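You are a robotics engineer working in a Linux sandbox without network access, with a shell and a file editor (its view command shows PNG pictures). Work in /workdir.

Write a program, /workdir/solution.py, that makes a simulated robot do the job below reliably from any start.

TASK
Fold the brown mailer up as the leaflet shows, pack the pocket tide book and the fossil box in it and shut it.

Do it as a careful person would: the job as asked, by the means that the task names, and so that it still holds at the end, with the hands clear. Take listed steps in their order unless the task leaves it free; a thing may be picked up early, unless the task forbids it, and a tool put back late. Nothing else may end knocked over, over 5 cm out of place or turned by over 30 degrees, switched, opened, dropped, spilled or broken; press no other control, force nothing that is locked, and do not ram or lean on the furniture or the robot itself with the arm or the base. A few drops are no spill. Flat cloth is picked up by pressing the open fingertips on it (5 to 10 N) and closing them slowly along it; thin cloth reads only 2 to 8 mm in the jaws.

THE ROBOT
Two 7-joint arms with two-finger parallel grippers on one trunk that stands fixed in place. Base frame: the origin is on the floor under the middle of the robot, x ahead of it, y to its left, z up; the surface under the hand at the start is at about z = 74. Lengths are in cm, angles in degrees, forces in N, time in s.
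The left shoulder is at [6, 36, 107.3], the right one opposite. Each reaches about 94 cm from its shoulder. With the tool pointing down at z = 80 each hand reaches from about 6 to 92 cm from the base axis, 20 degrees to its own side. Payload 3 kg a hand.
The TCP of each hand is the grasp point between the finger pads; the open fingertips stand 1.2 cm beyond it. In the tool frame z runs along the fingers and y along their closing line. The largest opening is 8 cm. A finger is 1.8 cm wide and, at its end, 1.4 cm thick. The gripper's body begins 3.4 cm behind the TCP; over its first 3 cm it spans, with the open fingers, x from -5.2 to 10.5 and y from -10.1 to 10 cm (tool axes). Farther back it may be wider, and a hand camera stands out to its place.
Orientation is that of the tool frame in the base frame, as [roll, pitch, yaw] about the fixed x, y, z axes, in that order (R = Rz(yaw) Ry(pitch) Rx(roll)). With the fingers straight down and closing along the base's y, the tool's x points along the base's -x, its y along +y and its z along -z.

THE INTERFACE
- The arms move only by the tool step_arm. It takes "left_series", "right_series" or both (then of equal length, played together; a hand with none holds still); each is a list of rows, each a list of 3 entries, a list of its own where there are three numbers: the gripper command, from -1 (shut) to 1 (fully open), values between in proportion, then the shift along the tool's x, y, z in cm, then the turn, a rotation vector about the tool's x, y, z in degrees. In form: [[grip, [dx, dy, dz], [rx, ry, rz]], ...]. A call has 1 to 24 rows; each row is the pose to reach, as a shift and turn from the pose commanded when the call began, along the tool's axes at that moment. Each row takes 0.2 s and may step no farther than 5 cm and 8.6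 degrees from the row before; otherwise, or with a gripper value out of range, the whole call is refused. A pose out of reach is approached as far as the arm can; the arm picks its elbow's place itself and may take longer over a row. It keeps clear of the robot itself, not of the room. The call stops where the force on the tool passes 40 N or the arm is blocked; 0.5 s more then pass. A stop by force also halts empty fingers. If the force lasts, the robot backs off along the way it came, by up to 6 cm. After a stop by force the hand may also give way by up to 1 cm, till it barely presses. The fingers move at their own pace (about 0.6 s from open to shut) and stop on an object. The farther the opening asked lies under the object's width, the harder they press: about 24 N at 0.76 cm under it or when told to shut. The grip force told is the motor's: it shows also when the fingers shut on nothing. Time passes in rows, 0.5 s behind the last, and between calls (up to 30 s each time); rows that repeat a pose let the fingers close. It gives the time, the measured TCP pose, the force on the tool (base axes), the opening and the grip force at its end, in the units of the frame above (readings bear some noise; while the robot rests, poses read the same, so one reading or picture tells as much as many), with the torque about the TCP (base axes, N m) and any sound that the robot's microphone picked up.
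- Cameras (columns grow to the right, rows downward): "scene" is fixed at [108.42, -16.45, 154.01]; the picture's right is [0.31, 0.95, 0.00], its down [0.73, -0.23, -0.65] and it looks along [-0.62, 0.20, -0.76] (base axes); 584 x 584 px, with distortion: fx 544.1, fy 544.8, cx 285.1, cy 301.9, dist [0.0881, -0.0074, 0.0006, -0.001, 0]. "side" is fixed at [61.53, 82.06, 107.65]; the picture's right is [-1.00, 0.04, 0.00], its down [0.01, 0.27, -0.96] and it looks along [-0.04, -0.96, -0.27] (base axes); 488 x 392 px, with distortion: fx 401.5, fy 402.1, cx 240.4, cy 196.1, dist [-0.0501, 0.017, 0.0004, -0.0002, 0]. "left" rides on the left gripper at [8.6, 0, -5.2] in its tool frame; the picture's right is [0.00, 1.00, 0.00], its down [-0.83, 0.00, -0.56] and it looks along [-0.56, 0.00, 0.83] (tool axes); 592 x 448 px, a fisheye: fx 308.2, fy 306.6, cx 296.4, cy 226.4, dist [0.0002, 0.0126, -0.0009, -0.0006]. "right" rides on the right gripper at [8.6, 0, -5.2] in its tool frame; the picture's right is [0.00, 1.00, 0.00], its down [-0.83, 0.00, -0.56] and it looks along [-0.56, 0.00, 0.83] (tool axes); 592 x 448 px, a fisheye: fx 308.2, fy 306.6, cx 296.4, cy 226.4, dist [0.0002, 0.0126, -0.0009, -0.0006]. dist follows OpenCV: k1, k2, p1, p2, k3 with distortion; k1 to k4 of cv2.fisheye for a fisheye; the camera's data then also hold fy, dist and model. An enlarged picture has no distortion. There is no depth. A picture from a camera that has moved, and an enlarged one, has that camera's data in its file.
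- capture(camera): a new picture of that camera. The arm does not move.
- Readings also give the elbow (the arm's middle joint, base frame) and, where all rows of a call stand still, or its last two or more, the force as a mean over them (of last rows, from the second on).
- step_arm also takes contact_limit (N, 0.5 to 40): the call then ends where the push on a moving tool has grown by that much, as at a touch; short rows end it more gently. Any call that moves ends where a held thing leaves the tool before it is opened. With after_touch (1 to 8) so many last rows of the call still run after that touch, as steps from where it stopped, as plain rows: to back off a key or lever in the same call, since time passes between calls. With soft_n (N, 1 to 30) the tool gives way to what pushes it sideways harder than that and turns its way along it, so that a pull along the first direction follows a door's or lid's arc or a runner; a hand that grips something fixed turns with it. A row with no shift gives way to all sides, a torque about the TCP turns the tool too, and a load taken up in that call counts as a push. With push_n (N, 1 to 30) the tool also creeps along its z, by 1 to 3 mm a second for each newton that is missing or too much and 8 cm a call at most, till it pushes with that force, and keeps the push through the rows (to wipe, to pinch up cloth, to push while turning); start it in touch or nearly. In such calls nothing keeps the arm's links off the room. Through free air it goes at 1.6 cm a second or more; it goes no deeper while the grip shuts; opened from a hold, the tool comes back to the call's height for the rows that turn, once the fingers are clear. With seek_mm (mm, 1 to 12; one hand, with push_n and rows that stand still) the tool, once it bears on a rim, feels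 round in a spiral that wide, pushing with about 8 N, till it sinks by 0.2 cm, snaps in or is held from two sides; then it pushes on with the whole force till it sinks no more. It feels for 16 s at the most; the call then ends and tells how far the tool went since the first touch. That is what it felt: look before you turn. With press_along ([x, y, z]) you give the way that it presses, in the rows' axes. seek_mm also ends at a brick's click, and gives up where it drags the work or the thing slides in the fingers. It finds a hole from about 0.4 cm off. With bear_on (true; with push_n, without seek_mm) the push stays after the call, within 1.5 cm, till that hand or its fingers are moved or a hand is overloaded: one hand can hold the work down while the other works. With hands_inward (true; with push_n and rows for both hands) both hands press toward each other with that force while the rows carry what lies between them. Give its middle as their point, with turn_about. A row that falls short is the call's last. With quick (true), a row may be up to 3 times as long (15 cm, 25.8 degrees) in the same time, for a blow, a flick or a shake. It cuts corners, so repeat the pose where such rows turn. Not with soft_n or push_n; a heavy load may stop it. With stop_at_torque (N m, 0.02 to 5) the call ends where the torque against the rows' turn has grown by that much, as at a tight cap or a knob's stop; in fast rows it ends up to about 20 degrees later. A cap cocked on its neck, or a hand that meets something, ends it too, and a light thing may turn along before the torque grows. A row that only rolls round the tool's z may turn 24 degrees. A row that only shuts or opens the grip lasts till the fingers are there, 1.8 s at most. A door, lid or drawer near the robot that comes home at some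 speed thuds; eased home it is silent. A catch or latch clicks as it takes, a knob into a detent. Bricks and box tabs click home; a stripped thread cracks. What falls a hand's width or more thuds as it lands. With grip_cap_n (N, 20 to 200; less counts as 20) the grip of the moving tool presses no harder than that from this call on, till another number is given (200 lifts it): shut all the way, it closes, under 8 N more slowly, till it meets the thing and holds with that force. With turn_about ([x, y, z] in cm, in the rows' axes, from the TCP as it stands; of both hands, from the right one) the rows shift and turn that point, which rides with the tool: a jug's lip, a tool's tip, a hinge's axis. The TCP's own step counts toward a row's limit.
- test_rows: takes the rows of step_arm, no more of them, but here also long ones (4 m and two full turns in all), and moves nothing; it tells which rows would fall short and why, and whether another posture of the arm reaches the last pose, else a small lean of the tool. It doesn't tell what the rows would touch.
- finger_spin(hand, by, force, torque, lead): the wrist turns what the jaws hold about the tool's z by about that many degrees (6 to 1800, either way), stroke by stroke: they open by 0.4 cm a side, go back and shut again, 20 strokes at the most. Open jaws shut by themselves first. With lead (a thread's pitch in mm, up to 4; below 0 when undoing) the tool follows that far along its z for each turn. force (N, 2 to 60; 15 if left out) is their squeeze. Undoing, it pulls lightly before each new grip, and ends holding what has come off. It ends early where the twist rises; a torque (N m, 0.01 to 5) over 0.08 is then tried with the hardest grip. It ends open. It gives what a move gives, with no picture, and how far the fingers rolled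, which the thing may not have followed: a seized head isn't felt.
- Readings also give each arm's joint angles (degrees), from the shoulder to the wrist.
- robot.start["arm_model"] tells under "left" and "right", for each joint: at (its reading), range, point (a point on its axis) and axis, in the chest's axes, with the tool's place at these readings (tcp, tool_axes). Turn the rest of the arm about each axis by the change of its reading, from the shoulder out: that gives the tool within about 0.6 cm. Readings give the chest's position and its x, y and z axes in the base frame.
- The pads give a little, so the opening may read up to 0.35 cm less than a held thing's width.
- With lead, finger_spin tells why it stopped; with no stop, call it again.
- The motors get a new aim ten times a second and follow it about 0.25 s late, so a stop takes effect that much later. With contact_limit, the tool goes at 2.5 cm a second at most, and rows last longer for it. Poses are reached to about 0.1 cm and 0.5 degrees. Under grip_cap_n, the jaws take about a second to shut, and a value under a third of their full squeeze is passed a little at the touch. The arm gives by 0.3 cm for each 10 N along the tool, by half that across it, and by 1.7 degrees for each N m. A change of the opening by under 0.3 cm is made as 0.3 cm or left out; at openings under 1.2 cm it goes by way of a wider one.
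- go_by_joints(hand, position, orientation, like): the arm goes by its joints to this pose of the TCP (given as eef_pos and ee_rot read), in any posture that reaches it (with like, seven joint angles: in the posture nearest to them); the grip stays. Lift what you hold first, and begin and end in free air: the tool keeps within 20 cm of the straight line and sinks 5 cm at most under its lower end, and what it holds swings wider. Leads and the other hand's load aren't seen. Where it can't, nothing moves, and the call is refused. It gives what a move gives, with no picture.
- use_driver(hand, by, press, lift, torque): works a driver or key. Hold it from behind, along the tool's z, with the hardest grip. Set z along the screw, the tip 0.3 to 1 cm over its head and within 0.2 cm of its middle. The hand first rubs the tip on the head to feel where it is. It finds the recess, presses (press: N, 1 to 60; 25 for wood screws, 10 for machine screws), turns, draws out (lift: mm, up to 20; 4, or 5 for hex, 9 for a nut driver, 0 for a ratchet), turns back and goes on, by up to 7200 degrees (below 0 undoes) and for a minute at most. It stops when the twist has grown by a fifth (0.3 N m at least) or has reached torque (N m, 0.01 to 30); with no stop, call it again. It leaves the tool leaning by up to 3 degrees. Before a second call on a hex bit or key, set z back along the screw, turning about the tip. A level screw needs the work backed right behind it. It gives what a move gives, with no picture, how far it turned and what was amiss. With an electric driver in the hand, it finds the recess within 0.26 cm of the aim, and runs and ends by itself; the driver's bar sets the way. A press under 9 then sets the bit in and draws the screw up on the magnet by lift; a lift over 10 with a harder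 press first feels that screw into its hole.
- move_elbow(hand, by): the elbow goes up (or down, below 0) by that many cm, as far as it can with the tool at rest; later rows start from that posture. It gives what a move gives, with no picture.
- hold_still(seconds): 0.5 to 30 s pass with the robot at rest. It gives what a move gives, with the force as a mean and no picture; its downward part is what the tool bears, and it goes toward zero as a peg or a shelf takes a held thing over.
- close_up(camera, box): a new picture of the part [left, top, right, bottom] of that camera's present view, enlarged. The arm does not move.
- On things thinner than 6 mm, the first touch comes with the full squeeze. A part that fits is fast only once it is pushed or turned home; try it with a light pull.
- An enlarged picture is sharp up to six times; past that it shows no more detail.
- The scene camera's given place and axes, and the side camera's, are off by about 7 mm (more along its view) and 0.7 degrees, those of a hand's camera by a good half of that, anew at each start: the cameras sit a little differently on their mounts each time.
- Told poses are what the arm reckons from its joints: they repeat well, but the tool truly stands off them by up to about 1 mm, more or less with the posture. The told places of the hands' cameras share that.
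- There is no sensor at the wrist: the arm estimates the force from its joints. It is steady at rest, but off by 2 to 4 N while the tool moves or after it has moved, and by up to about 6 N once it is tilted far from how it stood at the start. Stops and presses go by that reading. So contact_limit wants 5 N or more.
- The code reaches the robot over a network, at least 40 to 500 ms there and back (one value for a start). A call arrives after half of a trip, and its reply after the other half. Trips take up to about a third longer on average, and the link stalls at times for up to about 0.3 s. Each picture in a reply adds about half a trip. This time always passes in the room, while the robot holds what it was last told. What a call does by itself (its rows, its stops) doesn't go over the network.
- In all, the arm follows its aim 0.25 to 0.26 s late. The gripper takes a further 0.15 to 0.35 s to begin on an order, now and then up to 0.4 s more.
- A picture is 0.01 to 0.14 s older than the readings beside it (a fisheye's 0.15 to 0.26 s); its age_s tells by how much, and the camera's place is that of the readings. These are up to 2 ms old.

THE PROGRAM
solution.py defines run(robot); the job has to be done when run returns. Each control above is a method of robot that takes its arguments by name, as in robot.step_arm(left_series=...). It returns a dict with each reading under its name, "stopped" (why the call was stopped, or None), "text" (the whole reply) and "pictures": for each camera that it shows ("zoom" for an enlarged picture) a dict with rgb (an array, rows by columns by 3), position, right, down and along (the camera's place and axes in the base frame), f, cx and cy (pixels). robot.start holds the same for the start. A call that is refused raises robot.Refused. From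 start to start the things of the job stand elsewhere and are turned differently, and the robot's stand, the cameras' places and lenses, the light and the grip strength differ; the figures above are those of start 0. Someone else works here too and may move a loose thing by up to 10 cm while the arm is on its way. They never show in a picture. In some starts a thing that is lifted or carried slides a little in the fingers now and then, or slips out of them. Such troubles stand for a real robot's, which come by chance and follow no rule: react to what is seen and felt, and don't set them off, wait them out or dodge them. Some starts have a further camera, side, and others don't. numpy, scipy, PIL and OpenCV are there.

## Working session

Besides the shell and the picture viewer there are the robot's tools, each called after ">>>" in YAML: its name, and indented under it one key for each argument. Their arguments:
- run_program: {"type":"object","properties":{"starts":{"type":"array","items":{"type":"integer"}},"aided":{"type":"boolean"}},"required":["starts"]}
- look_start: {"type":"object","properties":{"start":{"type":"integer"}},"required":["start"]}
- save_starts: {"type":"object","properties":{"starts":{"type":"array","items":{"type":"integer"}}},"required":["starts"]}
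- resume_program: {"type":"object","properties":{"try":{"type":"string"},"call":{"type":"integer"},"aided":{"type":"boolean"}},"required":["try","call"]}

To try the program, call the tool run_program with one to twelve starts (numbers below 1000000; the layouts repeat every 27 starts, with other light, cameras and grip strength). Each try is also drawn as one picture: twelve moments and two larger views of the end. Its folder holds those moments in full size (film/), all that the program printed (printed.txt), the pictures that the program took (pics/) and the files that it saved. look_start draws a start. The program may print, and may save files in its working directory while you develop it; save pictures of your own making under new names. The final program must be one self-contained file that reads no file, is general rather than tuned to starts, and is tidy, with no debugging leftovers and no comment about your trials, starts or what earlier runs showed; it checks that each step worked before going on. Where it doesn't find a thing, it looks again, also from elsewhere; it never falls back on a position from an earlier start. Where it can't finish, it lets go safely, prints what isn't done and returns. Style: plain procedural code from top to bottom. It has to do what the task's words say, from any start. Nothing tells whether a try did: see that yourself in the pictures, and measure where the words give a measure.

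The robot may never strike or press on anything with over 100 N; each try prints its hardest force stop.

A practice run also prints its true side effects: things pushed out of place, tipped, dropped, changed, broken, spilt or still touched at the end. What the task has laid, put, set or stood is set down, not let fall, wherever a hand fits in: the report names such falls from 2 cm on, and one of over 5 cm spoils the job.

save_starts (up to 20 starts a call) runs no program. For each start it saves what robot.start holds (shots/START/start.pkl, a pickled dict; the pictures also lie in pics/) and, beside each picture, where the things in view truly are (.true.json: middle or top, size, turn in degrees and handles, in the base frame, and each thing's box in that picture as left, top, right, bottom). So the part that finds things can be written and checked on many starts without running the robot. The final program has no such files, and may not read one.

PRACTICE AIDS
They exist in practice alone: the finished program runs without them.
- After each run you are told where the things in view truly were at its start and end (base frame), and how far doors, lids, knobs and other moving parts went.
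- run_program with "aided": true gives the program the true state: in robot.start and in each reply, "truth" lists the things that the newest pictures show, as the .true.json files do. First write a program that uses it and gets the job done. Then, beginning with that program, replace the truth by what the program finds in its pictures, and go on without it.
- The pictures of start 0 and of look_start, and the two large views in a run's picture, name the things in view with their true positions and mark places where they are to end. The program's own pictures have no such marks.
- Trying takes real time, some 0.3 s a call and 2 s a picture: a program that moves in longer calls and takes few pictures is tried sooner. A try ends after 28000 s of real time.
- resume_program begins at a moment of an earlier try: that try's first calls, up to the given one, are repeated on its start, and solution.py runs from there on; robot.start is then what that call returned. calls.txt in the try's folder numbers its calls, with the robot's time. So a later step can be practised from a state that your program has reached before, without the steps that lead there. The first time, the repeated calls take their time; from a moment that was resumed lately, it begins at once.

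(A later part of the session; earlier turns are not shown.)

```bash
cd /workdir && ls src && cat mk.sh && cat src/60_pack.py && cat src/70_run.py
```

```text
10_model.py
20_vision.py
30_motion.py
40_survey.py
50_fold.py
60_pack.py
70_run.py
#!/bin/bash
# ./mk.sh [dev files...] : src/*.py followed by the named dev files
cd /workdir; cat src/*.py "${@/#/dev/}" > solution.py; python3 -m py_compile solution.py


# ------------------------------------------------------------------ packing

# Where each of the goods was last seen: x, y, yaw and the height of what it lies on.
goods = {}


def note_goods(views):
    """Note roughly where the views show the goods."""
    for name in GOODS:
        votes = sum(has_colour(name, tones_at(view, box, GRID + 2.4 * Z)) for view in views)
        votes = ndimage.gaussian_filter(np.where(desk['inside'] > 0, votes, 0.0), 4)
        if votes.max() > 0.15:
            goods[name] = (*GRID.reshape(-1, 3)[votes.argmax(), :2], 0.0, BOARD_HEIGHT)


def goods_place(name):
    return to_work((np.array([*goods[name][:2], DESK]), np.eye(3), 8))[0]


def is_packed(name):
    """Whether the last views show some square centimetres of a thing's colour inside the box."""
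    step = 0.2
    inside = np.stack(np.meshgrid(np.arange(-7, 7, step), np.arange(-4.6, 4.6, step), [2.0]), -1)
    inside = inside[:, :, 0] @ turn(Z, box['yaw']).T + (box['x'], box['y'], DESK)
    return any(has_colour(name, tones_at(view, box, inside)).sum() * step ** 2 > 3
               for view in link['views'])


def over_goods(name, z, gap):
    """The pose over a thing, with the fingers across its width."""
    hand = GOODS[name][0]
    yaw = goods[name][2] - work['yaw']
    azimuth = ((yaw if hand == 'right' else 180 - yaw) + 135) % 180 - 135
    return at(goods_place(name) + z * Z, tool(hand, azimuth), gap)


def take_aim(name):
    """Hover over a thing till the hand's camera shows it right under the fingers."""
    hand = GOODS[name][0]
    for _ in range(5):
        if name in goods:
            duty[hand] = 'working'
            go(hand, over_goods(name, 14, 8))
            old, view = goods[name], photograph(hand)[0]
            new = spot_goods(name, view, old, 16, old[3])
            if new:
                goods[name] = spot_goods(name, view, new, 7, new[3]) or new
                dx, dy, swing, _ = np.subtract(new, old)
                if np.hypot(dx, dy) < 1.2 and abs(sin(swing)) < sin(10):
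                    return
                continue
            del goods[name]
            home(hand)
        note_goods(photograph(*HANDS))
        if name not in goods:
            note_goods(look_around())
    raise Setback(f'the {name} is not to be seen')


def holds(name):
    hand, _, width = GOODS[name]
    return abs(real(hand)[2] - width) < 0.6 and link['reply'][hand + '_grasp_force'] > 2


def pack(name):
    """Lay one of the goods into its half of the box, with a grip that a light carton bears."""
    hand, _, width = GOODS[name]
    s, R, snug = SIGN[hand], tool(hand, -90), width - 0.55
    take_aim(name)
    low = goods[name][3] + 0.65
    go(hand, (over_goods(name, 4, 8), 2.5))
    if go(hand, (over_goods(name, low, 8), 0.4), contact_limit=8):
        raise Setback(f'a finger came down on the {name}')
    grip(hand, snug)

    def inside(z, gap=snug, inward=0.0):
        return at((s * (2.8 - inward), 0, z), R, gap)

    def carry(*stops, **options):
        if not holds(name):
            raise Setback(f'the {name} is not in the fingers')
        go(hand, *stops, carrying=True, **options)

    # It is carried low as far as it can be, and wide of the lid.
    lifted, beside = over_goods(name, 4.5, snug), at((s * 25, -2, 4.5), R, snug)
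    wide = moved(lifted, s * U * max(0, 25 - s * lifted[0][0]))
    try:
        carry((lifted, 1.5), (wide, 3), (beside, 3))
        look()
        carry((at((s * 16, -2, 8.3), R, snug), 3), (moved(inside(8.3), -1.5 * V), 3), inside(8.3))
        confirm()
        carry((inside(2.4), 0.45), (inside(1.3), 0.2), contact_limit=7)
        if real(hand)[0][2] > 4.6:
            raise Setback(f'the {name} does not go in')
    except Setback:
        if holds(name):  # take it back to where it lay
            carry((moved(now(hand), Z * max(0, 9.5 - now(hand)[0][2])), 2),
                  (moved(beside, 3.8 * Z), 3), (wide, 3), (lifted, 3),
                  (over_goods(name, low + 0.1, snug), 1))
        raise
    z, gap = real(hand)[0][2] - 1.1, width + 0.7
    go(hand, inside(z), *[inside(z, gap, 0.3)] * 3, (inside(z + 2, gap, 0.5), 0.7),
       (inside(9, gap, 0.5), 2), moved(inside(12, gap), -3 * V))
    home(hand)


# ------------------------------------------------------------------ shutting

def hold_side(hand):
    """Pinch the front end of a side wall, unless the hand does so already."""
    if duty[hand] == 'holding the side':
        return
    s, R = SIGN[hand], tool(hand, -90, 0, -18)

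    def pose(z, gap):
        return at((s * 8.45, -3.6 - (z - 4) * 0.33, z), R, gap)

    duty[hand] = 'working'
    go(hand, moved(pose(8, 3), (s * 3, -2, 3)))
    confirm()
    go(hand, pose(8, 3), (pose(4, 3), 1.3))
    grip(hand, 0)
    go(hand, (moved(pose(4, 0), -0.3 * Z), 0.15))
    duty[hand] = 'holding the side'
    if not 0.6 < real(hand)[2] < 1.5:
        raise Setback('the fingers missed the side wall')
    look()


def fold_wing(hand):
    """Bend a wing of the lid far over, so that it springs back square to the lid."""
    s, name = SIGN[hand], hand + ' wing'
    let_go(hand)
    take_posture(hand, ELBOW_UP)
    hold_side(OTHER[hand])
    fold = folder(hand, name, name, (s, 0), [finger(hand, 0, FRONT)],
                  [(angle, 16.7, overlap, gap, 0, 75, 0) for angle, overlap, gap in (
                      (60, 1.3, 6), (90, 1.5, 5), (105, 1.3, 4.2), (120, 1.3, 3.7),
                      (140, 1.3, 2.85), (160, 1.3, 1.75), (175, 1.3, 0.8))])
    first, top = box[name], 166
    reach(hand, fold(first, first)[0], (s * 7, 1.5, 5), (s * 6, 1.5, 2), 1.5 * V)
    box[name] = 91
    play({hand: fold(first, top) + fold(top, top) * 6 + fold(top, 85)})
    go(hand, (moved(now(hand), s * 3 * U), 1.5), moved(now(hand), (s * 9, 0, 3)))
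    home(hand)


def crease_tuck():
    """Pinch the tuck flap and start its crease."""
    hand = 'right'
    hold_side(OTHER[hand])

    def pose(angle, up, gap):
        Q, t = panel_frames({**box, 'tuck': angle})['tuck']
        return at(t + Q @ (3.2, TUCK_V + up, HALF), Q @ turn(U, -90) @ tool(hand, 0), gap)

    first = box['tuck']
    duty[hand] = 'working'
    go(hand, moved(pose(first, 8, 4), 12 * U), pose(first, 8, 4), (pose(first, 2.2, 4), 1.5))
    grip(hand, 0)
    angles = (*np.linspace(first, 40, 12), 40, 40, 33, 26, 19)
    play({hand: [pose(angle, 2.2, 0) for angle in angles]})
    grip(hand, 4)
    go(hand, (pose(19, 7, 4), 2))
    box['tuck'] = 17
    home(hand)
    let_go(OTHER[hand])


def shut_lid():
    """Fold the tuck flap under, lead it and the wings into the box, and press the lid home."""
    hand, bend, lid_v = 'right', 112, 18.45
    let_go(OTHER[hand])
    front = finger(hand, 0, FRONT)

    def point(panel, lid, tuck, v, z=0.0, back=90):
        return on_panel(panel, {**box, 'back': back, 'lid': lid, 'tuck': tuck}, (0, v, z))

    def on_edge(lid, tuck, back):
        """The front finger on the tuck flap's end."""
        end = point('tuck', lid, tuck, TUCK_END, HALF, back) + HALF * Z
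        return at(end, tool(hand, 0), 7, front * (3.5 + np.interp(tuck, (20, 75), (0.7, 1.1))))

    def astride(lid, tuck, loose=0.0, down=3.9):
        """One finger on the tuck flap, the other on the lid."""
        tip = point('tuck', lid, tuck, TUCK_V + down)
        span = point('lid', lid, tuck, lid_v) - tip
        gap, lean = np.linalg.norm(span) + loose, np.degrees(np.arctan2(-span[2], span[1]))
        return at(tip, tool(hand, 0, 0, lean), gap, front * gap / 2)

    def on_lid(lid, lean, gap):
        """The back finger on the lid."""
        return at(point('lid', lid, 0, lid_v), tool(hand, 0, 0, lean), gap, -front * gap / 2)

    def sweep(pose, start, end, count):
        return [pose(*key) for key in np.linspace(start, end, count)]

    lid, tuck, back = box['lid'], box['tuck'], box['back']
    first = on_edge(lid, tuck, back) if lid < 30 else astride(lid, tuck - 10, 0.9)
    duty[hand] = 'working'
    go(hand, moved(first, (10, 0, 5)), moved(first, 4 * Z))
    confirm()
    box.update(lid=90, tuck=90)
    go(hand, (moved(first, 0.6 * Z), 1.2), (first, 0.3))
    if lid < 30:
        play({hand: sweep(on_edge, (lid, tuck, back), (8, 84, 90), 18)})
        lid, tuck = 10, 90
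    play({hand: sweep(astride, (lid, tuck, 1.2), (lid + 2, bend, 0), 10)})
    play({hand: [astride(angle, bend, 0, np.interp(angle, (max(lid, 35), 66), (3.9, 2.3)))
                 for angle in np.linspace(lid + 2, 70, 24)]})
    gap = now(hand)[2]
    play({hand: sweep(on_lid, (70, -16, gap), (76, -8, gap + 2.5), 10)
          + sweep(on_lid, (76, -8, gap + 2.5), (90, 0, 8), 12)})
    shut = now(hand)
    go(hand, (moved(shut, -0.8 * Z), 0.15))
    wait(10)
    if real(hand)[0][2] > shut[0][2] + 0.25:
        raise Setback('the lid does not go home')
    go(hand, (moved(shut, 5 * Z), 0.6))
    home(hand)


# ------------------------------------------------------------------ the job

def insist(move, *args):
    """Repeat a move through free air while it falls short: the arm gets farther each time."""
    for _ in range(6):
        with suppress(Setback):
            return move(*args)
        if link['reply']['stopped']:
            return


def back_off():
    """Take both hands off the work, from wherever they were stopped."""
    for hand in sorted(HANDS, key=lambda hand: duty[hand] != 'working'):
        if duty[hand] != 'looking':
            pose = (real(hand)[0], now(hand)[1], max(now(hand)[2], min(8, real(hand)[2] + 1.5)))
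            insist(go, hand, (pose, 0.5), pose, pose)
            insist(go, hand, (moved(pose, -7 * pose[1][:, 2]), 1.5))
            insist(home, hand)
        if duty[hand] != 'looking':
            go(hand, lookout(hand))
            duty[hand] = 'looking'


def attempt(what, loose, act, *args):
    """Act and look at the loose creases; after a setback, let go and look from all around."""
    try:
        act(*args)
        look(*loose)
    except Setback as setback:
        print(f'Trying to {what}: {setback}.')
        back_off()
        look(*loose, around=True)


def achieve(what, done, loose, act, *args, tries=3):
    """Attempt a step till done() holds."""
    for _ in range(tries):
        if not done():
            attempt(what, loose, act, *args)
    if not done():
        raise Setback(f'could not {what}')


def raise_walls():
    """A flat blank gives no purchase, so its first wall is lifted at the desk's edge."""
    achieve("slide the blank over the desk's edge", lambda: lies_well(True), [],
            slide_blank, True, tries=10)
    achieve('raise the front wall', lambda: box['front'] > 32, ['front'], raise_front)
    achieve('slide the blank back', lambda: lies_well(False), [], slide_blank, False, tries=5)
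    attempt('check the cameras', [], recalibrate)
    achieve('start the back crease', lambda: box['back'] > 14, ['back', 'front'], start_back)
    achieve('raise the back wall', lambda: box['back'] > 35, ['back'], raise_back)
    achieve('set the front wall upright', lambda: box['front'] > 78, ['front'], overbend_front)
    achieve('set the back wall upright', lambda: box['back'] > 78, ['back'], overbend_back)


def fold_ears():
    for hand in HANDS:
        attempt('see the ears', [hand + ' back ear', hand + ' front ear'], release, hand)
        for end in ('back', 'front'):
            ear = f'{hand} {end} ear'
            achieve(f'fold the {ear} in', lambda: box[ear] > 75, [end, ear], fold_ear, hand, end)
    attempt('see the walls', ['back', 'front'], release, 'left')
    for end in ('back', 'front'):
        achieve(f'straighten the {end} wall', lambda: box[end] > 84, [end], straighten_wall, end)


def lock_sides():
    for hand in HANDS:
        side, wanted = hand + ' outer', clicks() + 2
        achieve(f'raise the {hand} side', lambda: box[side] > 30, [side], raise_side, hand)
        achieve(f'lock the {hand} side', lambda: clicks() >= wanted and box[side] > 85,
                [side, 'back'], roll_side, hand, wanted)


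def pack_goods():
    for name in GOODS:
        achieve(f'pack the {name}', lambda: is_packed(name), [], pack, name, tries=5)


def shut_mailer():
    attempt('see the wings', ['left wing', 'right wing'], release, 'right')
    for hand in HANDS:
        wing = hand + ' wing'
        achieve(f'fold the {wing}', lambda: box[wing] > 84, [wing], fold_wing, hand)
    achieve('crease the tuck flap', lambda: box['tuck'] > 10, ['tuck'], crease_tuck)
    achieve('shut the lid', lambda: box['lid'] > 80, ['lid', 'tuck'], shut_lid)


def run(robot):
    link.update(robot=robot, reply=robot.start)
    aim.update({hand: reading(hand) for hand in HANDS})
    stages = [take_stock, raise_walls, fold_ears, lock_sides, pack_goods, shut_mailer]
    try:
        while stages:
            stages[0]()
            stages.pop(0)
        print('The mailer is folded, packed and shut.')
    except (Setback, robot.Refused) as setback:
        left = ', '.join(stage.__name__.replace('_', ' ') for stage in stages)
        print(f'Stopped: {setback}. Not done: {left}.')
    finally:
        with suppress(Setback, robot.Refused):
            back_off()
```

```bash
cd /workdir && cat src/20_vision.py && cat dev/col3.py && cat tmp/q.py
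```

```text
# ------------------------------------------------------------------ seeing

def prepare(hand, picture):
    """A hand camera's picture as redness, yellowness and brightness, with the desk's tint fixed."""
    logs = np.log(cv2.GaussianBlur(np.asarray(picture['rgb'], np.float32), (0, 0), 0.8) + 8)
    tones = np.dstack([logs[..., 0] - logs[..., 1], logs[..., 1] - logs[..., 2], logs[..., 1]])
    green = (tones[..., 0] < -0.1) & (tones[..., 1] > 0.08)
    if green.mean() > 0.05:
        tones[..., :2] -= np.median(tones[green][:, :2], axis=0) - (-0.22, 0.2)
    return {'hand': hand, 'tones': tones, 'picture': picture}


def is_card(tones):
    return (tones[..., 0] > 0.04) & (tones[..., 0] < 0.34) & (tones[..., 1] > 0.16)


def is_desk(tones):
    return (tones[..., 0] < -0.08) & (tones[..., 0] > -0.42) & (tones[..., 1] > 0.09)


def largest(mask):
    """The largest connected patch of a mask."""
    labels, count = ndimage.label(mask)
    return labels == 1 + np.argmax(np.bincount(labels.ravel(), minlength=2)[1:]) if count else mask


def camera(view, state):
    """The place of a view's camera and its right, down and forward axes as rows."""
    picture = view['picture']
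    axes = np.array([picture[key] for key in ('right', 'down', 'along')], float)
    error = np.array([state[key] for key in MOUNT[view['hand']]])
    return picture['position'] + error[:3] @ axes, turn(error[3:], 1) @ axes


def tones_at(view, state, points):
    """What the view shows at points of the base frame; zero outside the picture."""
    eye, axes = camera(view, state)
    picture = view['picture']
    x, y, z = axes @ (points.reshape(-1, 3) - eye).T
    radius = np.hypot(x, y) + 1e-9
    angle = np.arctan2(radius, z)
    scale = angle * np.polyval([*picture['dist'][::-1], 1], angle ** 2) / radius
    shape = (len(points), -1)
    columns = (picture['cx'] + picture['f'] * scale * x).reshape(shape).astype(np.float32)
    rows = (picture['cy'] + picture['fy'] * scale * y).reshape(shape).astype(np.float32)
    return cv2.remap(view['tones'], columns, rows, cv2.INTER_LINEAR).reshape(points.shape)


def visible_edges(view, state):
    """The edge samples that should show in a view: samples, points, ways across and along."""
    frames = room_frames(state)
    eye = camera(view, state)[0]
    points, out, normal = placed(EDGES, frames)
    along = np.cross(normal, out)
    rays = unit(points - eye)
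    across = unit(np.cross(along, rays))
    facing = np.sum(across * out, axis=1)
    across *= np.sign(facing)[:, None]
    depth = np.linalg.norm(points - eye, axis=1)
    hidden = hit_distances(frames, eye, unit(points - 0.05 * across - eye)).min(0) < depth - 0.5
    beyond = hit_distances(frames, eye, unit(points + 0.3 * across - eye))
    alike = np.abs(np.sum(frames[0][beyond.argmin(0), :, 2] * normal, axis=1)) > cos(25)
    blends = (beyond.min(0) < depth - 0.9) | (alike & (beyond.min(0) < depth + 0.9))
    keep = ~hidden & ~blends & (np.abs(facing) > 0.015)
    glare = 0.0025 * depth  # bright card looks a little wider than it is
    points = points + across * (glare + HALF * np.abs(np.sum(across * normal, axis=1)))[:, None]
    return EDGES[keep], points[keep], across[keep], along[keep]


def find_edges(view, state, reach):
    """For each visible edge sample: how far off the picture's edge lies, and how clear it is."""
    samples, points, across, along = visible_edges(view, state)
    if not len(samples):
        return samples, across, np.zeros(0), np.zeros(0)
    steps = 0.07 * np.arange(-int(reach / 0.07) - 3, int(reach / 0.07) + 4)
    lines = points[:, None] + steps[:, None] * across[:, None]
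    tones = np.mean([tones_at(view, state, lines + shift * along[:, None])
                     for shift in (-0.3, -0.1, 0.1, 0.3)], axis=0)
    inner, outer = tones[:, 1:-5], tones[:, 5:-1]
    drop = inner - outer
    strength = 3 * drop[..., 0].clip(0) + 2 * np.abs(drop[..., 1]) + 1.5 * np.abs(drop[..., 2])
    strength *= is_card(tones[:, :-6]) & (outer[..., 2] > 2.6)
    offsets = steps[3:-3]
    best = (strength * np.exp(-0.5 * (offsets / reach) ** 2)).argmax(1)
    return samples, across, offsets[best], (strength[np.arange(len(best)), best] / 0.5).clip(0, 1)


def refine(views, state, doubt, reaches=(1.0, 0.6, 0.4, 0.3)):
    """Fit the values named in doubt (name: how far off it may be) to the edges in the views."""
    names, sigma = list(doubt), np.array(list(doubt.values()), float)
    state, change = dict(state), np.zeros(len(doubt))
    for reach in reaches:
        trials = [state] + [{**state, name: state[name] + 0.05} for name in names]
        frames = [room_frames(trial) for trial in trials]
        slopes, offsets, weights = [], [], []
        for view in views:
            samples, across, offset, clear = find_edges(view, state, reach)
            cameras = [camera(view, trial) for trial in trials]
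            seen = np.array([(placed(samples, frame)[0] - eye) @ axes.T
                             for frame, (eye, axes) in zip(frames, cameras)])
            slopes.append(np.sum((seen[1:] - seen[0]) * (across @ cameras[0][1].T), 2).T / 0.05)
            offsets.append(offset)
            weights.append(clear ** 2)
        J, offset, weight = (np.concatenate(part) for part in (slopes, offsets, weights))
        step = np.zeros(len(names))
        for scale in (reach, reach / 2, reach / 3, reach / 3):
            w = weight / (1 + ((offset - J @ step) / scale) ** 2) ** 2 / 0.2 ** 2
            step = np.linalg.solve(J.T @ (J * w[:, None]) + np.diag(sigma ** -2),
                                   J.T @ (w * offset) - change / sigma ** 2)
        change += step
        state.update({name: state[name] + amount for name, amount in zip(names, step)})
    return state


def agreement(views, state):
    """How well the views bear out a state: a score to compare by, and the share of edges seen."""
    faces = placed(FACES, room_frames(state))[0]
    clear = np.concatenate([find_edges(view, state, 0.22)[3] for view in views])
    bare = sum(is_desk(tones_at(view, state, faces)).sum() for view in views)
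    return np.sum(clear - 0.3) - 1.5 * bare, np.sum(clear > 0.4) / max(len(clear), 1)


def search(views, state, span, turns):
    """Try places within span of the state's, at these turns, for the most card under the faces."""
    shifts = np.arange(-span, span + 1, 1.5)
    shifts = np.array([(x, y, 0) for x in shifts for y in shifts])
    best, most = state, -np.inf
    for yaw in state['yaw'] + np.asarray(turns, float):
        points = shifts[:, None] + placed(FACES[::2], room_frames({**state, 'yaw': yaw}))[0]
        tones = [tones_at(view, state, points) for view in views]
        score = sum(is_card(part).sum(1) - is_desk(part).sum(1) for part in tones)
        if score.max() > most:
            most, (x, y, _) = score.max(), shifts[score.argmax()]
            best = {**state, 'x': state['x'] + x, 'y': state['y'] + y, 'yaw': yaw}
    return refine(views, best, {'x': 3, 'y': 3, 'yaw': 8}, (2.0, 1.5, 1.0, 0.6))


def crease_score(views, state, name):
    """How well the views bear out the edges and faces that swing with a crease."""
    frames, swung = room_frames(state), room_frames({**state, name: state[name] + 30})
    score = 0.0
    for view in views:
        samples, _, _, clear = find_edges(view, state, 0.22)
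        swing = np.linalg.norm(placed(samples, swung)[0] - placed(samples, frames)[0], axis=1)
        score += np.sum(clear[swing > 0.6] - 0.3)
        score -= 1.5 * is_desk(tones_at(view, state, placed(FACES, frames)[0])).sum()
    return score


def fit(views, state, loose):
    """Bring a state up to date. The loose creases may be far from the angles expected."""
    doubt = {'x': 0.8, 'y': 0.8, 'yaw': 2.5, 'front': 1.5, 'back': 1.5, 'lid': 1.0}
    state = refine(views, state, doubt, (0.7, 0.4))
    for name in loose:
        angles = np.arange(-42 if 'ear' in name or 'wing' in name else 0, 118, 3.0)
        scores = [crease_score(views, {**state, name: angle}, name) for angle in angles]
        state[name] = angles[np.argmax(scores - np.abs(angles - state[name]) / 15)]
        doubt[name] = 5
    return refine(views, state, doubt, (0.5, 0.4, 0.3))


# name: (the hand that packs it, length, width)
GOODS = {'tide book': ('left', 7.6, 5.2), 'fossil box': ('right', 6.6, 4.8)}
GOODS_HEIGHT, BOARD_HEIGHT = 1.7, 0.8


def has_colour(name, tones):
    """The book is teal and the fossil box red; both look paler against the light."""
    red, yellow = tones[..., 0], tones[..., 1]
    if name == 'tide book':
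        return red + 0.8 * np.abs(yellow) < -0.27
    return (red > 0.24) & (red - 1.5 * yellow > 0.12)


def spot_goods(name, view, near, span, base):
    """Middle, yaw and base height of a thing in a view, within span of near; None if not seen."""
    _, length, width = GOODS[name]
    steps = np.arange(-span, span, 0.1)
    plane = np.stack(np.meshgrid(near[0] + steps, near[1] + steps, [DESK + base + GOODS_HEIGHT],
                                 indexing='ij'), -1)[:, :, 0]
    mask = ndimage.binary_opening(has_colour(name, tones_at(view, box, plane)), iterations=1)
    points = plane[largest(ndimage.binary_closing(mask, iterations=4))][:, :2]
    if len(points) < 300:
        return None
    corners = cv2.boxPoints(cv2.minAreaRect(points.astype(np.float32)))
    sides = sorted([corners[1] - corners[0], corners[2] - corners[1]], key=np.linalg.norm)[::-1]
    if np.abs(np.linalg.norm(sides, axis=1) - (length, width)).max() > 2:
        return None
    axes, middle = unit(np.array(sides, float)), corners.mean(0).astype(float)
    for axis, size in zip(axes, (length, width)):
        away = axis * np.sign(axis @ (middle - camera(view, box)[0][:2]))
        middle += away * (np.percentile(points @ away, 99.7) - size / 2 - middle @ away)
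    ring = [middle + (a * (length / 2 + 1), b * (width / 2 + 1)) @ axes
            for a in (-1, -0.5, 0, 0.5, 1) for b in (-1, -0.5, 0, 0.5, 1) if 1 in (abs(a), abs(b))]
    around = tones_at(view, box, np.array([(x, y, DESK) for x, y in ring]))
    low = np.mean(is_desk(around) | is_card(around)) > 0.75
    return (*middle, np.degrees(np.arctan2(axes[0, 1], axes[0, 0])), 0.0 if low else BOARD_HEIGHT)
import sys; sys.path.insert(0,'dev')
from col2 import *
old=S.has_colour
def new(name,t):
    red,yellow=t[...,0],t[...,1]
    if name=='tide book': return red+0.8*np.abs(yellow)<-0.27
    return (red>0.24)&(red-1.5*yellow>0.12)
C=list(usable())
for lab,f in(('old',old),('new',new)):
    S.has_colour=f; out={}
    for tag,v,n,t,st in C:
        S.box.update(st); c=t['centre']; base=round(c[2]-74.85,1); g=S.spot_goods(n,v,c,16,base); g=g and S.spot_goods(n,v,g,7,g[3])
        out.setdefault((n,tag[0]),[]).append((tag,9,99,0) if not g else (tag,np.hypot(g[0]-c[0],g[1]-c[1]),abs((g[2]-t['yaw']+90)%180-90),abs(g[3]-base)))
    for k,r in out.items():
        A=np.array([x[1:] for x in r]); print(lab,k,'median',np.median(A,0)[:2],'odd',[(x[0],round(x[1],1),round(x[2])) for x in r if x[1]>(1.5 if k[1]=='s' else .5) or x[2]>3.5 or x[3]>.3])
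    area={}
    for d in sorted(glob.glob('runs/07[235]*')):
        for f_ in sorted(glob.glob(d+'/v0[34]*look.pkl'))[3:15:2]:
            D=load(f_); S.box.update(D['box']); step=.2
            ins=np.stack(np.meshgrid(np.arange(-7,7,step),np.arange(-4.6,4.6,step),[2.0]),-1)[:,:,0]@S.turn(S.Z,S.box['yaw']).T+(S.box['x'],S.box['y'],74)
            if len({v['hand'] for v in D['views']})<2: continue
            for n,k in KEY.items():
                c=D['truth'][k]['centre']; inside=np.hypot(c[0]-S.box['x'],c[1]-S.box['y'])<6
                area.setdefault((n,bool(inside)),[]).append(max(f(n,S.tones_at(v,S.box,ins)).sum()*.04 for v in D['views']))
    print(lab,{k:(len(a),round(min(a),1),round(max(a),1)) for k,a in area.items()})
    err=[]
    for f_ in sorted(glob.glob('runs/07[235]*/v000_cal.pkl')):
        D=load(f_); S.box.update(D['box']); S.goods.clear(); S.map_desk(D['views']); S.note_goods(D['views'])
        err.append([np.hypot(*np.subtract(S.goods[n][:2],D['truth'][k]['centre'][:2])) if n in S.goods else 99 for n,k in KEY.items()])
    print(lab,'rough',np.max(err,0))
import sys; sys.path.insert(0,'dev')
from col2 import *
from multiprocessing import Pool
def one(d):
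    o=[]
    for f_ in sorted(glob.glob(d+'/v0[34]*look.pkl'))[2:16]:
        D=load(f_); S.box.update(D['box']); step=.2
        if len({v['hand'] for v in D['views']})<2 or S.box['right outer']<85: continue
        ins=np.stack(np.meshgrid(np.arange(-7,7,step),np.arange(-4.6,4.6,step),[2.0]),-1)[:,:,0]@S.turn(S.Z,S.box['yaw']).T+(S.box['x'],S.box['y'],74)
        for n,k in KEY.items():
            c=D['truth'][k]['centre']; inside=np.hypot(c[0]-S.box['x'],c[1]-S.box['y'])<6
            t=max((S.tones_at(v,S.box,ins) for v in D['views']),key=lambda t:S.has_colour(n,t).sum()); m=S.has_colour(n,t)
            o.append((n,bool(inside),m.sum()*.04,f_[5:-9],np.percentile(t[m],[10,50,90],axis=0).T if m.any() else None))
    return o
with Pool(2) as p: R=sum(p.map(one,sorted(glob.glob('runs/07[235]*'))),[])
for n in KEY:
    for ins in(False,True):
        r=sorted([x for x in R if x[:2]==(n,ins)],key=lambda x:x[2]*(1 if ins else -1)); print(n,ins,len(r),[round(x[2],1) for x in r[:6]],r[0][3],str(r[0][4]).replace('\n',''))
```

```bash
cd /workdir && python3 - <<'E'
import re
p='src/20_vision.py'; s=open(p).read()
s=s.replace("""    red, yellow = tones[..., 0], tones[..., 1]
    if name == 'tide book':
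        return red + 0.8 * np.abs(yellow) < -0.27
    return (red > 0.24) & (red - 1.5 * yellow > 0.12)""","""    red, yellow, bright = tones[..., 0], tones[..., 1], tones[..., 2]
    if name == 'tide book':
        return red + 0.8 * np.abs(yellow) < -0.27
    return (red > 0.24) & (red - 1.5 * yellow > 0.12) & (bright > 2.8)""")
open(p,'w').write(s)
p='src/60_pack.py'; s=open(p).read()
s=s.replace("sum() * step ** 2 > 3\n","sum() * step ** 2 > 6\n")
open(p,'w').write(s)
E
./mk.sh && cat dev/col2.py | head -30; time python3 tmp/q.py
```

```text
import sys,json; sys.path.insert(0,'dev')
from load import *
def cases():
    for s in sorted(int(d[6:]) for d in glob.glob('shots/*')):
        st=pickle.load(open(f'shots/{s}/start.pkl','rb')); T={}
        for f in glob.glob(f'shots/{s}/pics/*.true.json'):
            d=json.load(open(f)); T.update({t['name']:t for t in (d if isinstance(d,list) else d.get('things',d))})
        for h in S.HANDS: yield f's{s}{h[0]}',S.prepare(h,st['pictures'][h]),T,dict(S.box)
    for f in sorted(glob.glob('runs/06[5-9]*/v*goods.pkl')+glob.glob('runs/07*/v*goods.pkl')):
        d=load(f)
        for v in d['views'][-2:]: yield 'h'+f[5:].split('/')[0].replace('_start','.')+v['hand'][0],v,d['truth'],d['box']
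KEY={'tide book':'pocket tide book','fossil box':'fossil box'}
def usable():
    for tag,v,T,st in cases():
        for n,k in KEY.items():
            if S.GOODS[n][0]!=v['hand'] or k not in T: continue
            c=T[k]['centre']; px=project(v,st,np.array([(c[0]+a,c[1]+b,76.5) for a in(-4,4) for b in(-4,4)]))
            if (px>25).all() and (px[:,0]<570).all() and (px[:,1]<(345 if tag[0]=='h' else 310)).all(): yield tag,v,n,T[k],st
if __name__=='__main__':
    out={}
    for tag,v,n,t,st in usable():
        _,L,W=S.GOODS[n]; c=t['centre']; M=S.turn(S.Z,t['yaw']); top=c[2]+.85
        g=np.array([(a,b,0) for a in np.arange(-L/2,L/2,.15) for b in np.arange(-W/2,W/2,.15)]); tones=S.tones_at(v,st,g@M.T+(c[0],c[1],top))
        sc=tones[:,0]-tones[:,1] if n=='fossil box' else -tones[:,0]; sel=tones[(sc>np.percentile(sc,62))&(sc<np.percentile(sc,78))].mean(0)
        out.setdefault((n,tag[0]),[]).append((tag,*sel[:2]))
    for k,r in out.items():
        r.sort(key=lambda x:abs(x[1])); print(k,len(r),' '.join(f'{a}:{b:.2f}/{c:.2f}' for a,b,c in r[:7]+r[-2:]))
tide book False 14 [np.float64(0.0), np.float64(0.0), np.float64(0.0), np.float64(0.0), np.float64(0.0), np.float64(0.0)] 072_start1/v036 None
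tide book True 40 [np.float64(25.9), np.float64(27.0), np.float64(28.6), np.float64(30.6), np.float64(31.3), np.float64(31.4)] 075_start11/v043 [[-0.62 -0.49 -0.36] [ 0.01  0.05  0.09] [ 3.91  4.15  4.24]]
fossil box False 27 [np.float64(0.0), np.float64(0.0), np.float64(0.0), np.float64(0.0), np.float64(0.0), np.float64(0.0)] 072_start1/v036 None
fossil box True 27 [np.float64(13.2), np.float64(13.5), np.float64(13.5), np.float64(14.1), np.float64(14.6), np.float64(14.6)] 073_start8/v044 [[0.58 0.75 0.85] [0.17 0.25 0.31] [2.87 3.06 3.24]]
real	0m3.536s
user	0m4.642s
sys	0m0.488s
```

```bash
cd /workdir && cat src/10_model.py src/30_motion.py
```

```text
"""Fold the mailer as the leaflet shows, pack the tide book and the fossil box, and shut it.

Lengths are in cm, angles in degrees, forces in N. Motions are laid out in the mailer's own
frame: the origin is on the desk under the middle of its floor, u runs to the right, v toward
the lid and z up. A pose is (position, rotation matrix, finger gap). A crease's angle is 0 when
flat. Each step notes the angles that it expects, and the look after it measures them.
"""
import re
from contextlib import suppress

import cv2
import numpy as np
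from scipy import ndimage
from scipy.spatial.transform import Rotation

DESK = 74.0
HANDS = ('left', 'right')
SIGN = {'left': -1, 'right': 1}
OTHER = {'left': 'right', 'right': 'left'}
U, V, Z = np.eye(3)
FRONT, BACK, LEFT = (0, -1), (0, 1), (-1, 0)


class Setback(Exception):
    """A step did not go as planned; it may be tried again after a new look."""


def sin(angle):
    return np.sin(np.radians(angle))


def cos(angle):
    return np.cos(np.radians(angle))


def turn(axis, angle):
    return Rotation.from_rotvec(np.asarray(axis, float) * angle, degrees=True).as_matrix()


def unit(vectors):
    return vectors / np.linalg.norm(vectors, axis=-1, keepdims=True).clip(1e-9)


# ------------------------------------------------------------------ the shape of the mailer

HALF = 0.13  # half the thickness of the card
FLOOR_U, FLOOR_V = 8.8, 5.65  # half the floor's width and depth
FLAP_U = 21.0  # the end of a side flap, when flat
TUCK_V, TUCK_END = 22.35, 27.45  # the tuck flap's crease and end, when flat


def symmetric(*corners):
    return list(corners) + [(-u, v) for u, v in corners[::-1]]


# name: (parent, a point of the crease, direction away from the crease, outline when flat)
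PANELS = {
    'floor': (None, (0, FLOOR_V), FRONT, symmetric((FLOOR_U, -FLOOR_V), (FLOOR_U, FLOOR_V))),
    'front': ('floor', (0, -FLOOR_V), FRONT, symmetric((8.4, -11.35), (8.4, -FLOOR_V))),
    'back': ('floor', (0, FLOOR_V), BACK, symmetric((8.4, FLOOR_V), (8.4, 11.5))),
    'lid': ('back', (0, 11.5), BACK, symmetric((7.6, 11.5), (7.6, TUCK_V))),
    'tuck': ('lid', (0, TUCK_V), BACK,
             symmetric((7.1, TUCK_V), (7.1, 25.35), (6.82, 26.4), (6.05, 27.17), (5, TUCK_END))),
}
EAR = [(8.4, 5.85), (13.5, 5.85), (13.5, 9.6), (11.1, 11), (8.4, 11)]
for _hand, _s in SIGN.items():
    for _name, _parent, _outline in (
            ('outer', 'floor', [(8.8, -5.72), (14.65, -5.72), (14.65, 5.72), (8.8, 5.72)]),
            ('top', _hand + ' outer', [(14.65, -5.3), (15.35, -5.3), (15.35, 5.3), (14.65, 5.3)]),
            ('inner', _hand + ' top', [(15.35, -5.3), (21.05, -5), (21.05, 5), (15.35, 5.3)]),
            ('front ear', 'front', [(u, -v) for u, v in EAR]),
            ('back ear', 'back', EAR),
            ('wing', 'lid', [(7.55, 11.7), (8.3, 11.75), (9.2, 12.2), (10.9, 13.7), (12.58, 16.2),
                             (12.58, 19.8), (7.55, 21.55)])):
        PANELS[f'{_hand} {_name}'] = (_parent, (_s * _outline[0][0], 0), (_s, 0),
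                                      [(_s * u, v) for u, v in _outline])


def panel_frames(state):
    """Rotations and offsets that take each panel from the flat blank to its folded place.

    The angle of 'floor' is the tilt of the whole mailer about its back crease.
    """
    frames = {None: (np.eye(3), np.zeros(3))}
    for name, (parent, point, out, _) in PANELS.items():
        R, t = frames[parent]
        crease = np.array([*point, HALF])
        fold = turn((out[1], -out[0], 0), state[name])
        frames[name] = R @ fold, t + R @ (crease - fold @ crease)
    return frames


def on_panel(name, state, point):
    """Where a point of the flat blank has gone with its panel."""
    R, t = panel_frames(state)[name]
    return t + R @ np.asarray(point, float)


def panel_sides(outline):
    """Start, end and outward normal of each side of a convex outline."""
    a = np.array([(u, v, HALF) for u, v in outline])
    b = np.roll(a, -1, axis=0)
    out = unit(np.cross(b - a, Z))
    return a, b, out * np.sign(out[0] @ (a[0] - a.mean(0)))


def sample_panels():
    """Points along the panels' edges and over their faces: rows of point, direction, panel."""
    edges, faces = [], []
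    for index, (_, _, _, outline) in enumerate(PANELS.values()):
        a, b, out = panel_sides(outline)
        for start, end, normal in zip(a, b, out):
            count = int(np.linalg.norm(end - start) / 0.95)
            edges += [(*start + (end - start) * (k + 0.5) / count, *normal, index)
                      for k in range(count)]
        us, vs = (np.linspace(low + 0.35, high - 0.35, int((high - low) / 1.6) + 1)
                  for low, high in zip(a.min(0)[:2], a.max(0)[:2]))
        faces += [(u, v, HALF, *Z, index) for u in us for v in vs
                  if (np.sum(((u, v, HALF) - a) * out, axis=1) < -0.3).all()]
    return np.array(edges), np.array(faces)


SIDES = [panel_sides(panel[3]) for panel in PANELS.values()]
EDGES, FACES = sample_panels()


def room_frames(state):
    """The panels' rotations and offsets in the robot's base frame, as two arrays."""
    frames = panel_frames(state)
    R, t = (np.array([frames[name][k] for name in PANELS]) for k in (0, 1))
    yaw = turn(Z, state['yaw'])
    return yaw @ R, t @ yaw.T + (state['x'], state['y'], DESK)


def placed(samples, frames):
    """Points, directions and face normals of samples in the base frame."""
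    R, t = (part[samples[:, 6].astype(int)] for part in frames)
    return (np.einsum('nij,nj->ni', R, samples[:, :3]) + t,
            np.einsum('nij,nj->ni', R, samples[:, 3:6]), R[:, :, 2])


def hit_distances(frames, eye, rays):
    """How far each ray from the eye goes till it meets each panel (inf where it misses)."""
    distances = []
    for R, t, (corners, _, out) in zip(*frames, SIDES):
        start, way = (eye - t) @ R, rays @ R
        far = (HALF - start[2]) / (way[:, 2] + 1e-12)
        inside = ((start + far[:, None] * way) @ out.T < np.sum(corners * out, axis=1)).all(1)
        distances.append(np.where(inside & (far > 0), far, np.inf))
    return np.array(distances)


# What is known of the mailer (its place and crease angles) and of how each hand camera sits
# on its mount (a shift and a turn in the camera's axes).
MOUNT = {hand: [(hand, k) for k in range(6)] for hand in HANDS}
box = dict.fromkeys(['x', 'y', 'yaw', *PANELS, *MOUNT['left'], *MOUNT['right']], 0.0)


# ------------------------------------------------------------------ moving

# The robot, its last reply, its last views of the mailer and all that it has heard.
link = {'robot': None, 'reply': None, 'views': [], 'heard': []}
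# The frame that poses are given in: the mailer's own, once that lies square to the robot.
work = {'x': 55.0, 'y': 0.0, 'yaw': -90.0}
# For each hand: the pose last commanded (base frame) and what the hand is busy with.
aim = {}
duty = dict.fromkeys(HANDS)
STIFFNESS = 28  # N for each cm that a hand's aim lies under what it presses on


def to_room(pose, place=work):
    yaw = turn(Z, place['yaw'])
    return yaw @ pose[0] + (place['x'], place['y'], DESK), yaw @ pose[1], pose[2]


def to_work(pose):
    yaw = turn(Z, work['yaw'])
    return (pose[0] - (work['x'], work['y'], DESK)) @ yaw, yaw.T @ pose[1], pose[2]


def reading(hand):
    """A hand's measured pose in the base frame."""
    reply = link['reply']
    R = Rotation.from_euler('xyz', reply[hand + '_ee_rot'], degrees=True).as_matrix()
    return np.array(reply[hand + '_eef_pos'], float), R, min(8.0, reply[hand + '_finger_gap'])


def now(hand):
    """Where a hand is told to be."""
    return to_work(aim[hand])


def real(hand):
    """Where a hand is."""
    return to_work(reading(hand))


def tool(hand, azimuth, outward=0, backward=0):
    """Fingers down, the camera toward the azimuth (0 outward, -90 front), the wrist leaning."""
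    x = np.array([SIGN[hand] * cos(azimuth), sin(azimuth), 0])
    return turn((-backward, SIGN[hand] * outward, 0), 1) @ np.stack([x, np.cross(x, Z), -Z], 1)


def at(point, R, gap, across=0.0):
    """The pose with the fingertips' end at point, or that spot across the closing line there."""
    return np.asarray(point, float) - R @ (0, across, 1.2), R, gap


def moved(pose, shift=(0, 0, 0), gap=None):
    return pose[0] + shift, pose[1], pose[2] if gap is None else gap


def finger(hand, azimuth, toward):
    """Which finger (-1 or 1) of a hand at this azimuth stands toward the given direction."""
    return int(np.sign(tool(hand, azimuth)[:2, 1] @ toward))


def finger_points(gap, sides=(-1, 1)):
    """Points up the four long edges of each finger, in the tool frame."""
    up = np.linspace(0, 4.6, 47)
    width, thickness = np.interp(up, (0, 3.3), (0.9, 1.05)), np.interp(up, (0, 3.3), (1.4, 2.6))
    return np.array([np.stack([a * width, side * (gap / 2 + b * thickness), 1.2 - up], 1)
                     for side in sides for a in (-1, 1) for b in (0, 1)])


def standing(point, R, gap):
    """The pose with the middle of the lowest fingertip corners at point."""
    corners = finger_points(gap)[:, 0] @ R.T
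    lowest = corners[corners[:, 2] < corners[:, 2].min() + 0.02]
    return np.asarray(point, float) - lowest.mean(0), R, gap


def line(a, b, step=4.5):
    """Rows from pose a to pose b, at most step apart."""
    spin = Rotation.from_matrix(a[1].T @ b[1]).as_rotvec(degrees=True)
    count = int(np.ceil(max(np.linalg.norm(b[0] - a[0]) / step, np.linalg.norm(spin) / 8.2, 1)))
    return [(a[0] + (b[0] - a[0]) * t, a[1] @ turn(spin, t), b[2])
            for t in np.arange(1, count + 1) / count]


def route(hand, *stops):
    """Rows from where the hand is through the stops, each a pose or a (pose, step) pair."""
    rows = [now(hand)]
    for stop in stops:
        pose, step = stop if len(stop) == 2 else (stop, 4.5)
        rows += line(rows[-1], pose, step)
    return rows[1:]


def series(hand, rows):
    """Rows of poses as step_arm takes them."""
    p0, R0, _ = now(hand)
    return [[float(np.clip(gap / 4 - 1, -1, 1)), ((p - p0) @ R0).tolist(),
             Rotation.from_matrix(R0.T @ R).as_rotvec(degrees=True).tolist()] for p, R, gap in rows]


def send(paths, options):
    """One call of step_arm, with as many rows as it takes. Returns the rows that are left."""
    paths = {hand: [row for a, b in zip([now(hand), *rows], rows) for row in line(a, b, 4.8)]
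             for hand, rows in paths.items()}
    count = max(len(rows) for rows in paths.values())
    paths = {hand: rows + rows[-1:] * (count - len(rows)) for hand, rows in paths.items()}
    size = int(np.ceil(count / np.ceil(count / 24)))
    reply = link['reply'] = link['robot'].step_arm(
        **{hand + '_series': series(hand, rows[:size]) for hand, rows in paths.items()}, **options)
    link['heard'].append(str(reply.get('heard') or ''))
    ended = re.search(r'(?:stopped in|the arm can:) row (\d+)', reply['text'])
    played = int(np.clip(int(ended[1]), 1, size)) if ended else size
    aim.update({hand: to_room(rows[played - 1]) for hand, rows in paths.items()})
    for hand in HANDS:
        if reply['stopped'] or hand + ' hand out of reach' in reply['text']:
            aim[hand] = (*reading(hand)[:2], aim[hand][2])
    return {hand: rows[played:] for hand, rows in paths.items()}


def play(paths, carrying=False, **options):
    """Move the hands along their rows together. True where contact_limit ended the move."""
    while any(paths.values()):
        paths = send(paths, options)
        text, stopped = link['reply']['text'], link['reply']['stopped']
        near_misses = re.findall(r'short by 0\.\d+ cm and [0-3]\.\d+ degrees', text)
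        if text.count('hand out of reach') > len(near_misses):
            raise Setback('a pose is out of reach')
        if 'left the tool' in text:
            if carrying:  # otherwise a flap has slid off a finger, which does no harm
                raise Setback('it has slipped out of the fingers')
        elif stopped and 'contact_limit' in options:
            return True
        elif stopped:
            raise Setback(stopped)
    return False


def go(hand, *stops, **options):
    return play({hand: route(hand, *stops)}, **options)


def grip(hand, gap, force=20):
    """Open or shut the fingers where they are, pressing no harder than force from now on."""
    go(hand, *[moved(now(hand), gap=gap)] * 3, grip_cap_n=force)


def wait(seconds):
    link['reply'] = link['robot'].hold_still(seconds=seconds)


def lookout(hand):
    """Where a hand waits: clear of the work, with all of the mailer in its camera's view."""
    return at((SIGN[hand] * 19, max(-7, 42 - work['x']), 26), tool(hand, 0, 15), 8)


ELBOW_OUT = (-90, 60, 124, 138, -37, 76, -39)  # the forearms leave each other room
ELBOW_UP = (18, -29, 2, 139, 15, 65, -78)  # suits a wrist that leans or turns toward the robot


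def take_posture(hand, joints):
    """Have a free arm at its lookout, in the posture nearest to these joint angles.

    The hand swings wide in a change of posture, so that is made high above the mailer.
    """
    off = np.abs(np.subtract(link['reply'][hand + '_joint angles'], joints)[:2]).max()
    if off < 25 and np.linalg.norm(real(hand)[0] - lookout(hand)[0]) < 1:
        return
    high = moved(lookout(hand), 12 * Z)
    with suppress(Setback):
        go(hand, moved(now(hand), Z * (high[0][2] - now(hand)[0][2])))
    position, R, _ = to_room(high)
    with suppress(link['robot'].Refused):
        link['reply'] = link['robot'].go_by_joints(
            hand=hand, position=position.tolist(), like=list(joints),
            orientation=Rotation.from_matrix(R).as_euler('xyz', degrees=True).tolist())
        aim[hand] = (*reading(hand)[:2], aim[hand][2])
    with suppress(Setback):
        go(hand, lookout(hand))


def home(*hands):
    """Take free hands up and out to their lookouts."""
    paths = {}
    for hand in hands:
        pose = now(hand)
        aside = np.maximum(pose[0] * (SIGN[hand], 1, 1), (17, -7, 18)) * (SIGN[hand], 1, 1)
        paths[hand] = route(hand, (aside, *pose[1:]), lookout(hand))
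    try:
        play(paths)
    except Setback:
        if link['reply']['stopped'] or min(real(hand)[0][2] for hand in hands) < 14:
            raise
    for hand in hands:
        duty[hand] = 'looking'
        take_posture(hand, ELBOW_OUT)


def photograph(*hands):
    wait(0.5)
    return [prepare(hand, link['robot'].capture(camera=hand)['pictures'][hand]) for hand in hands]
```

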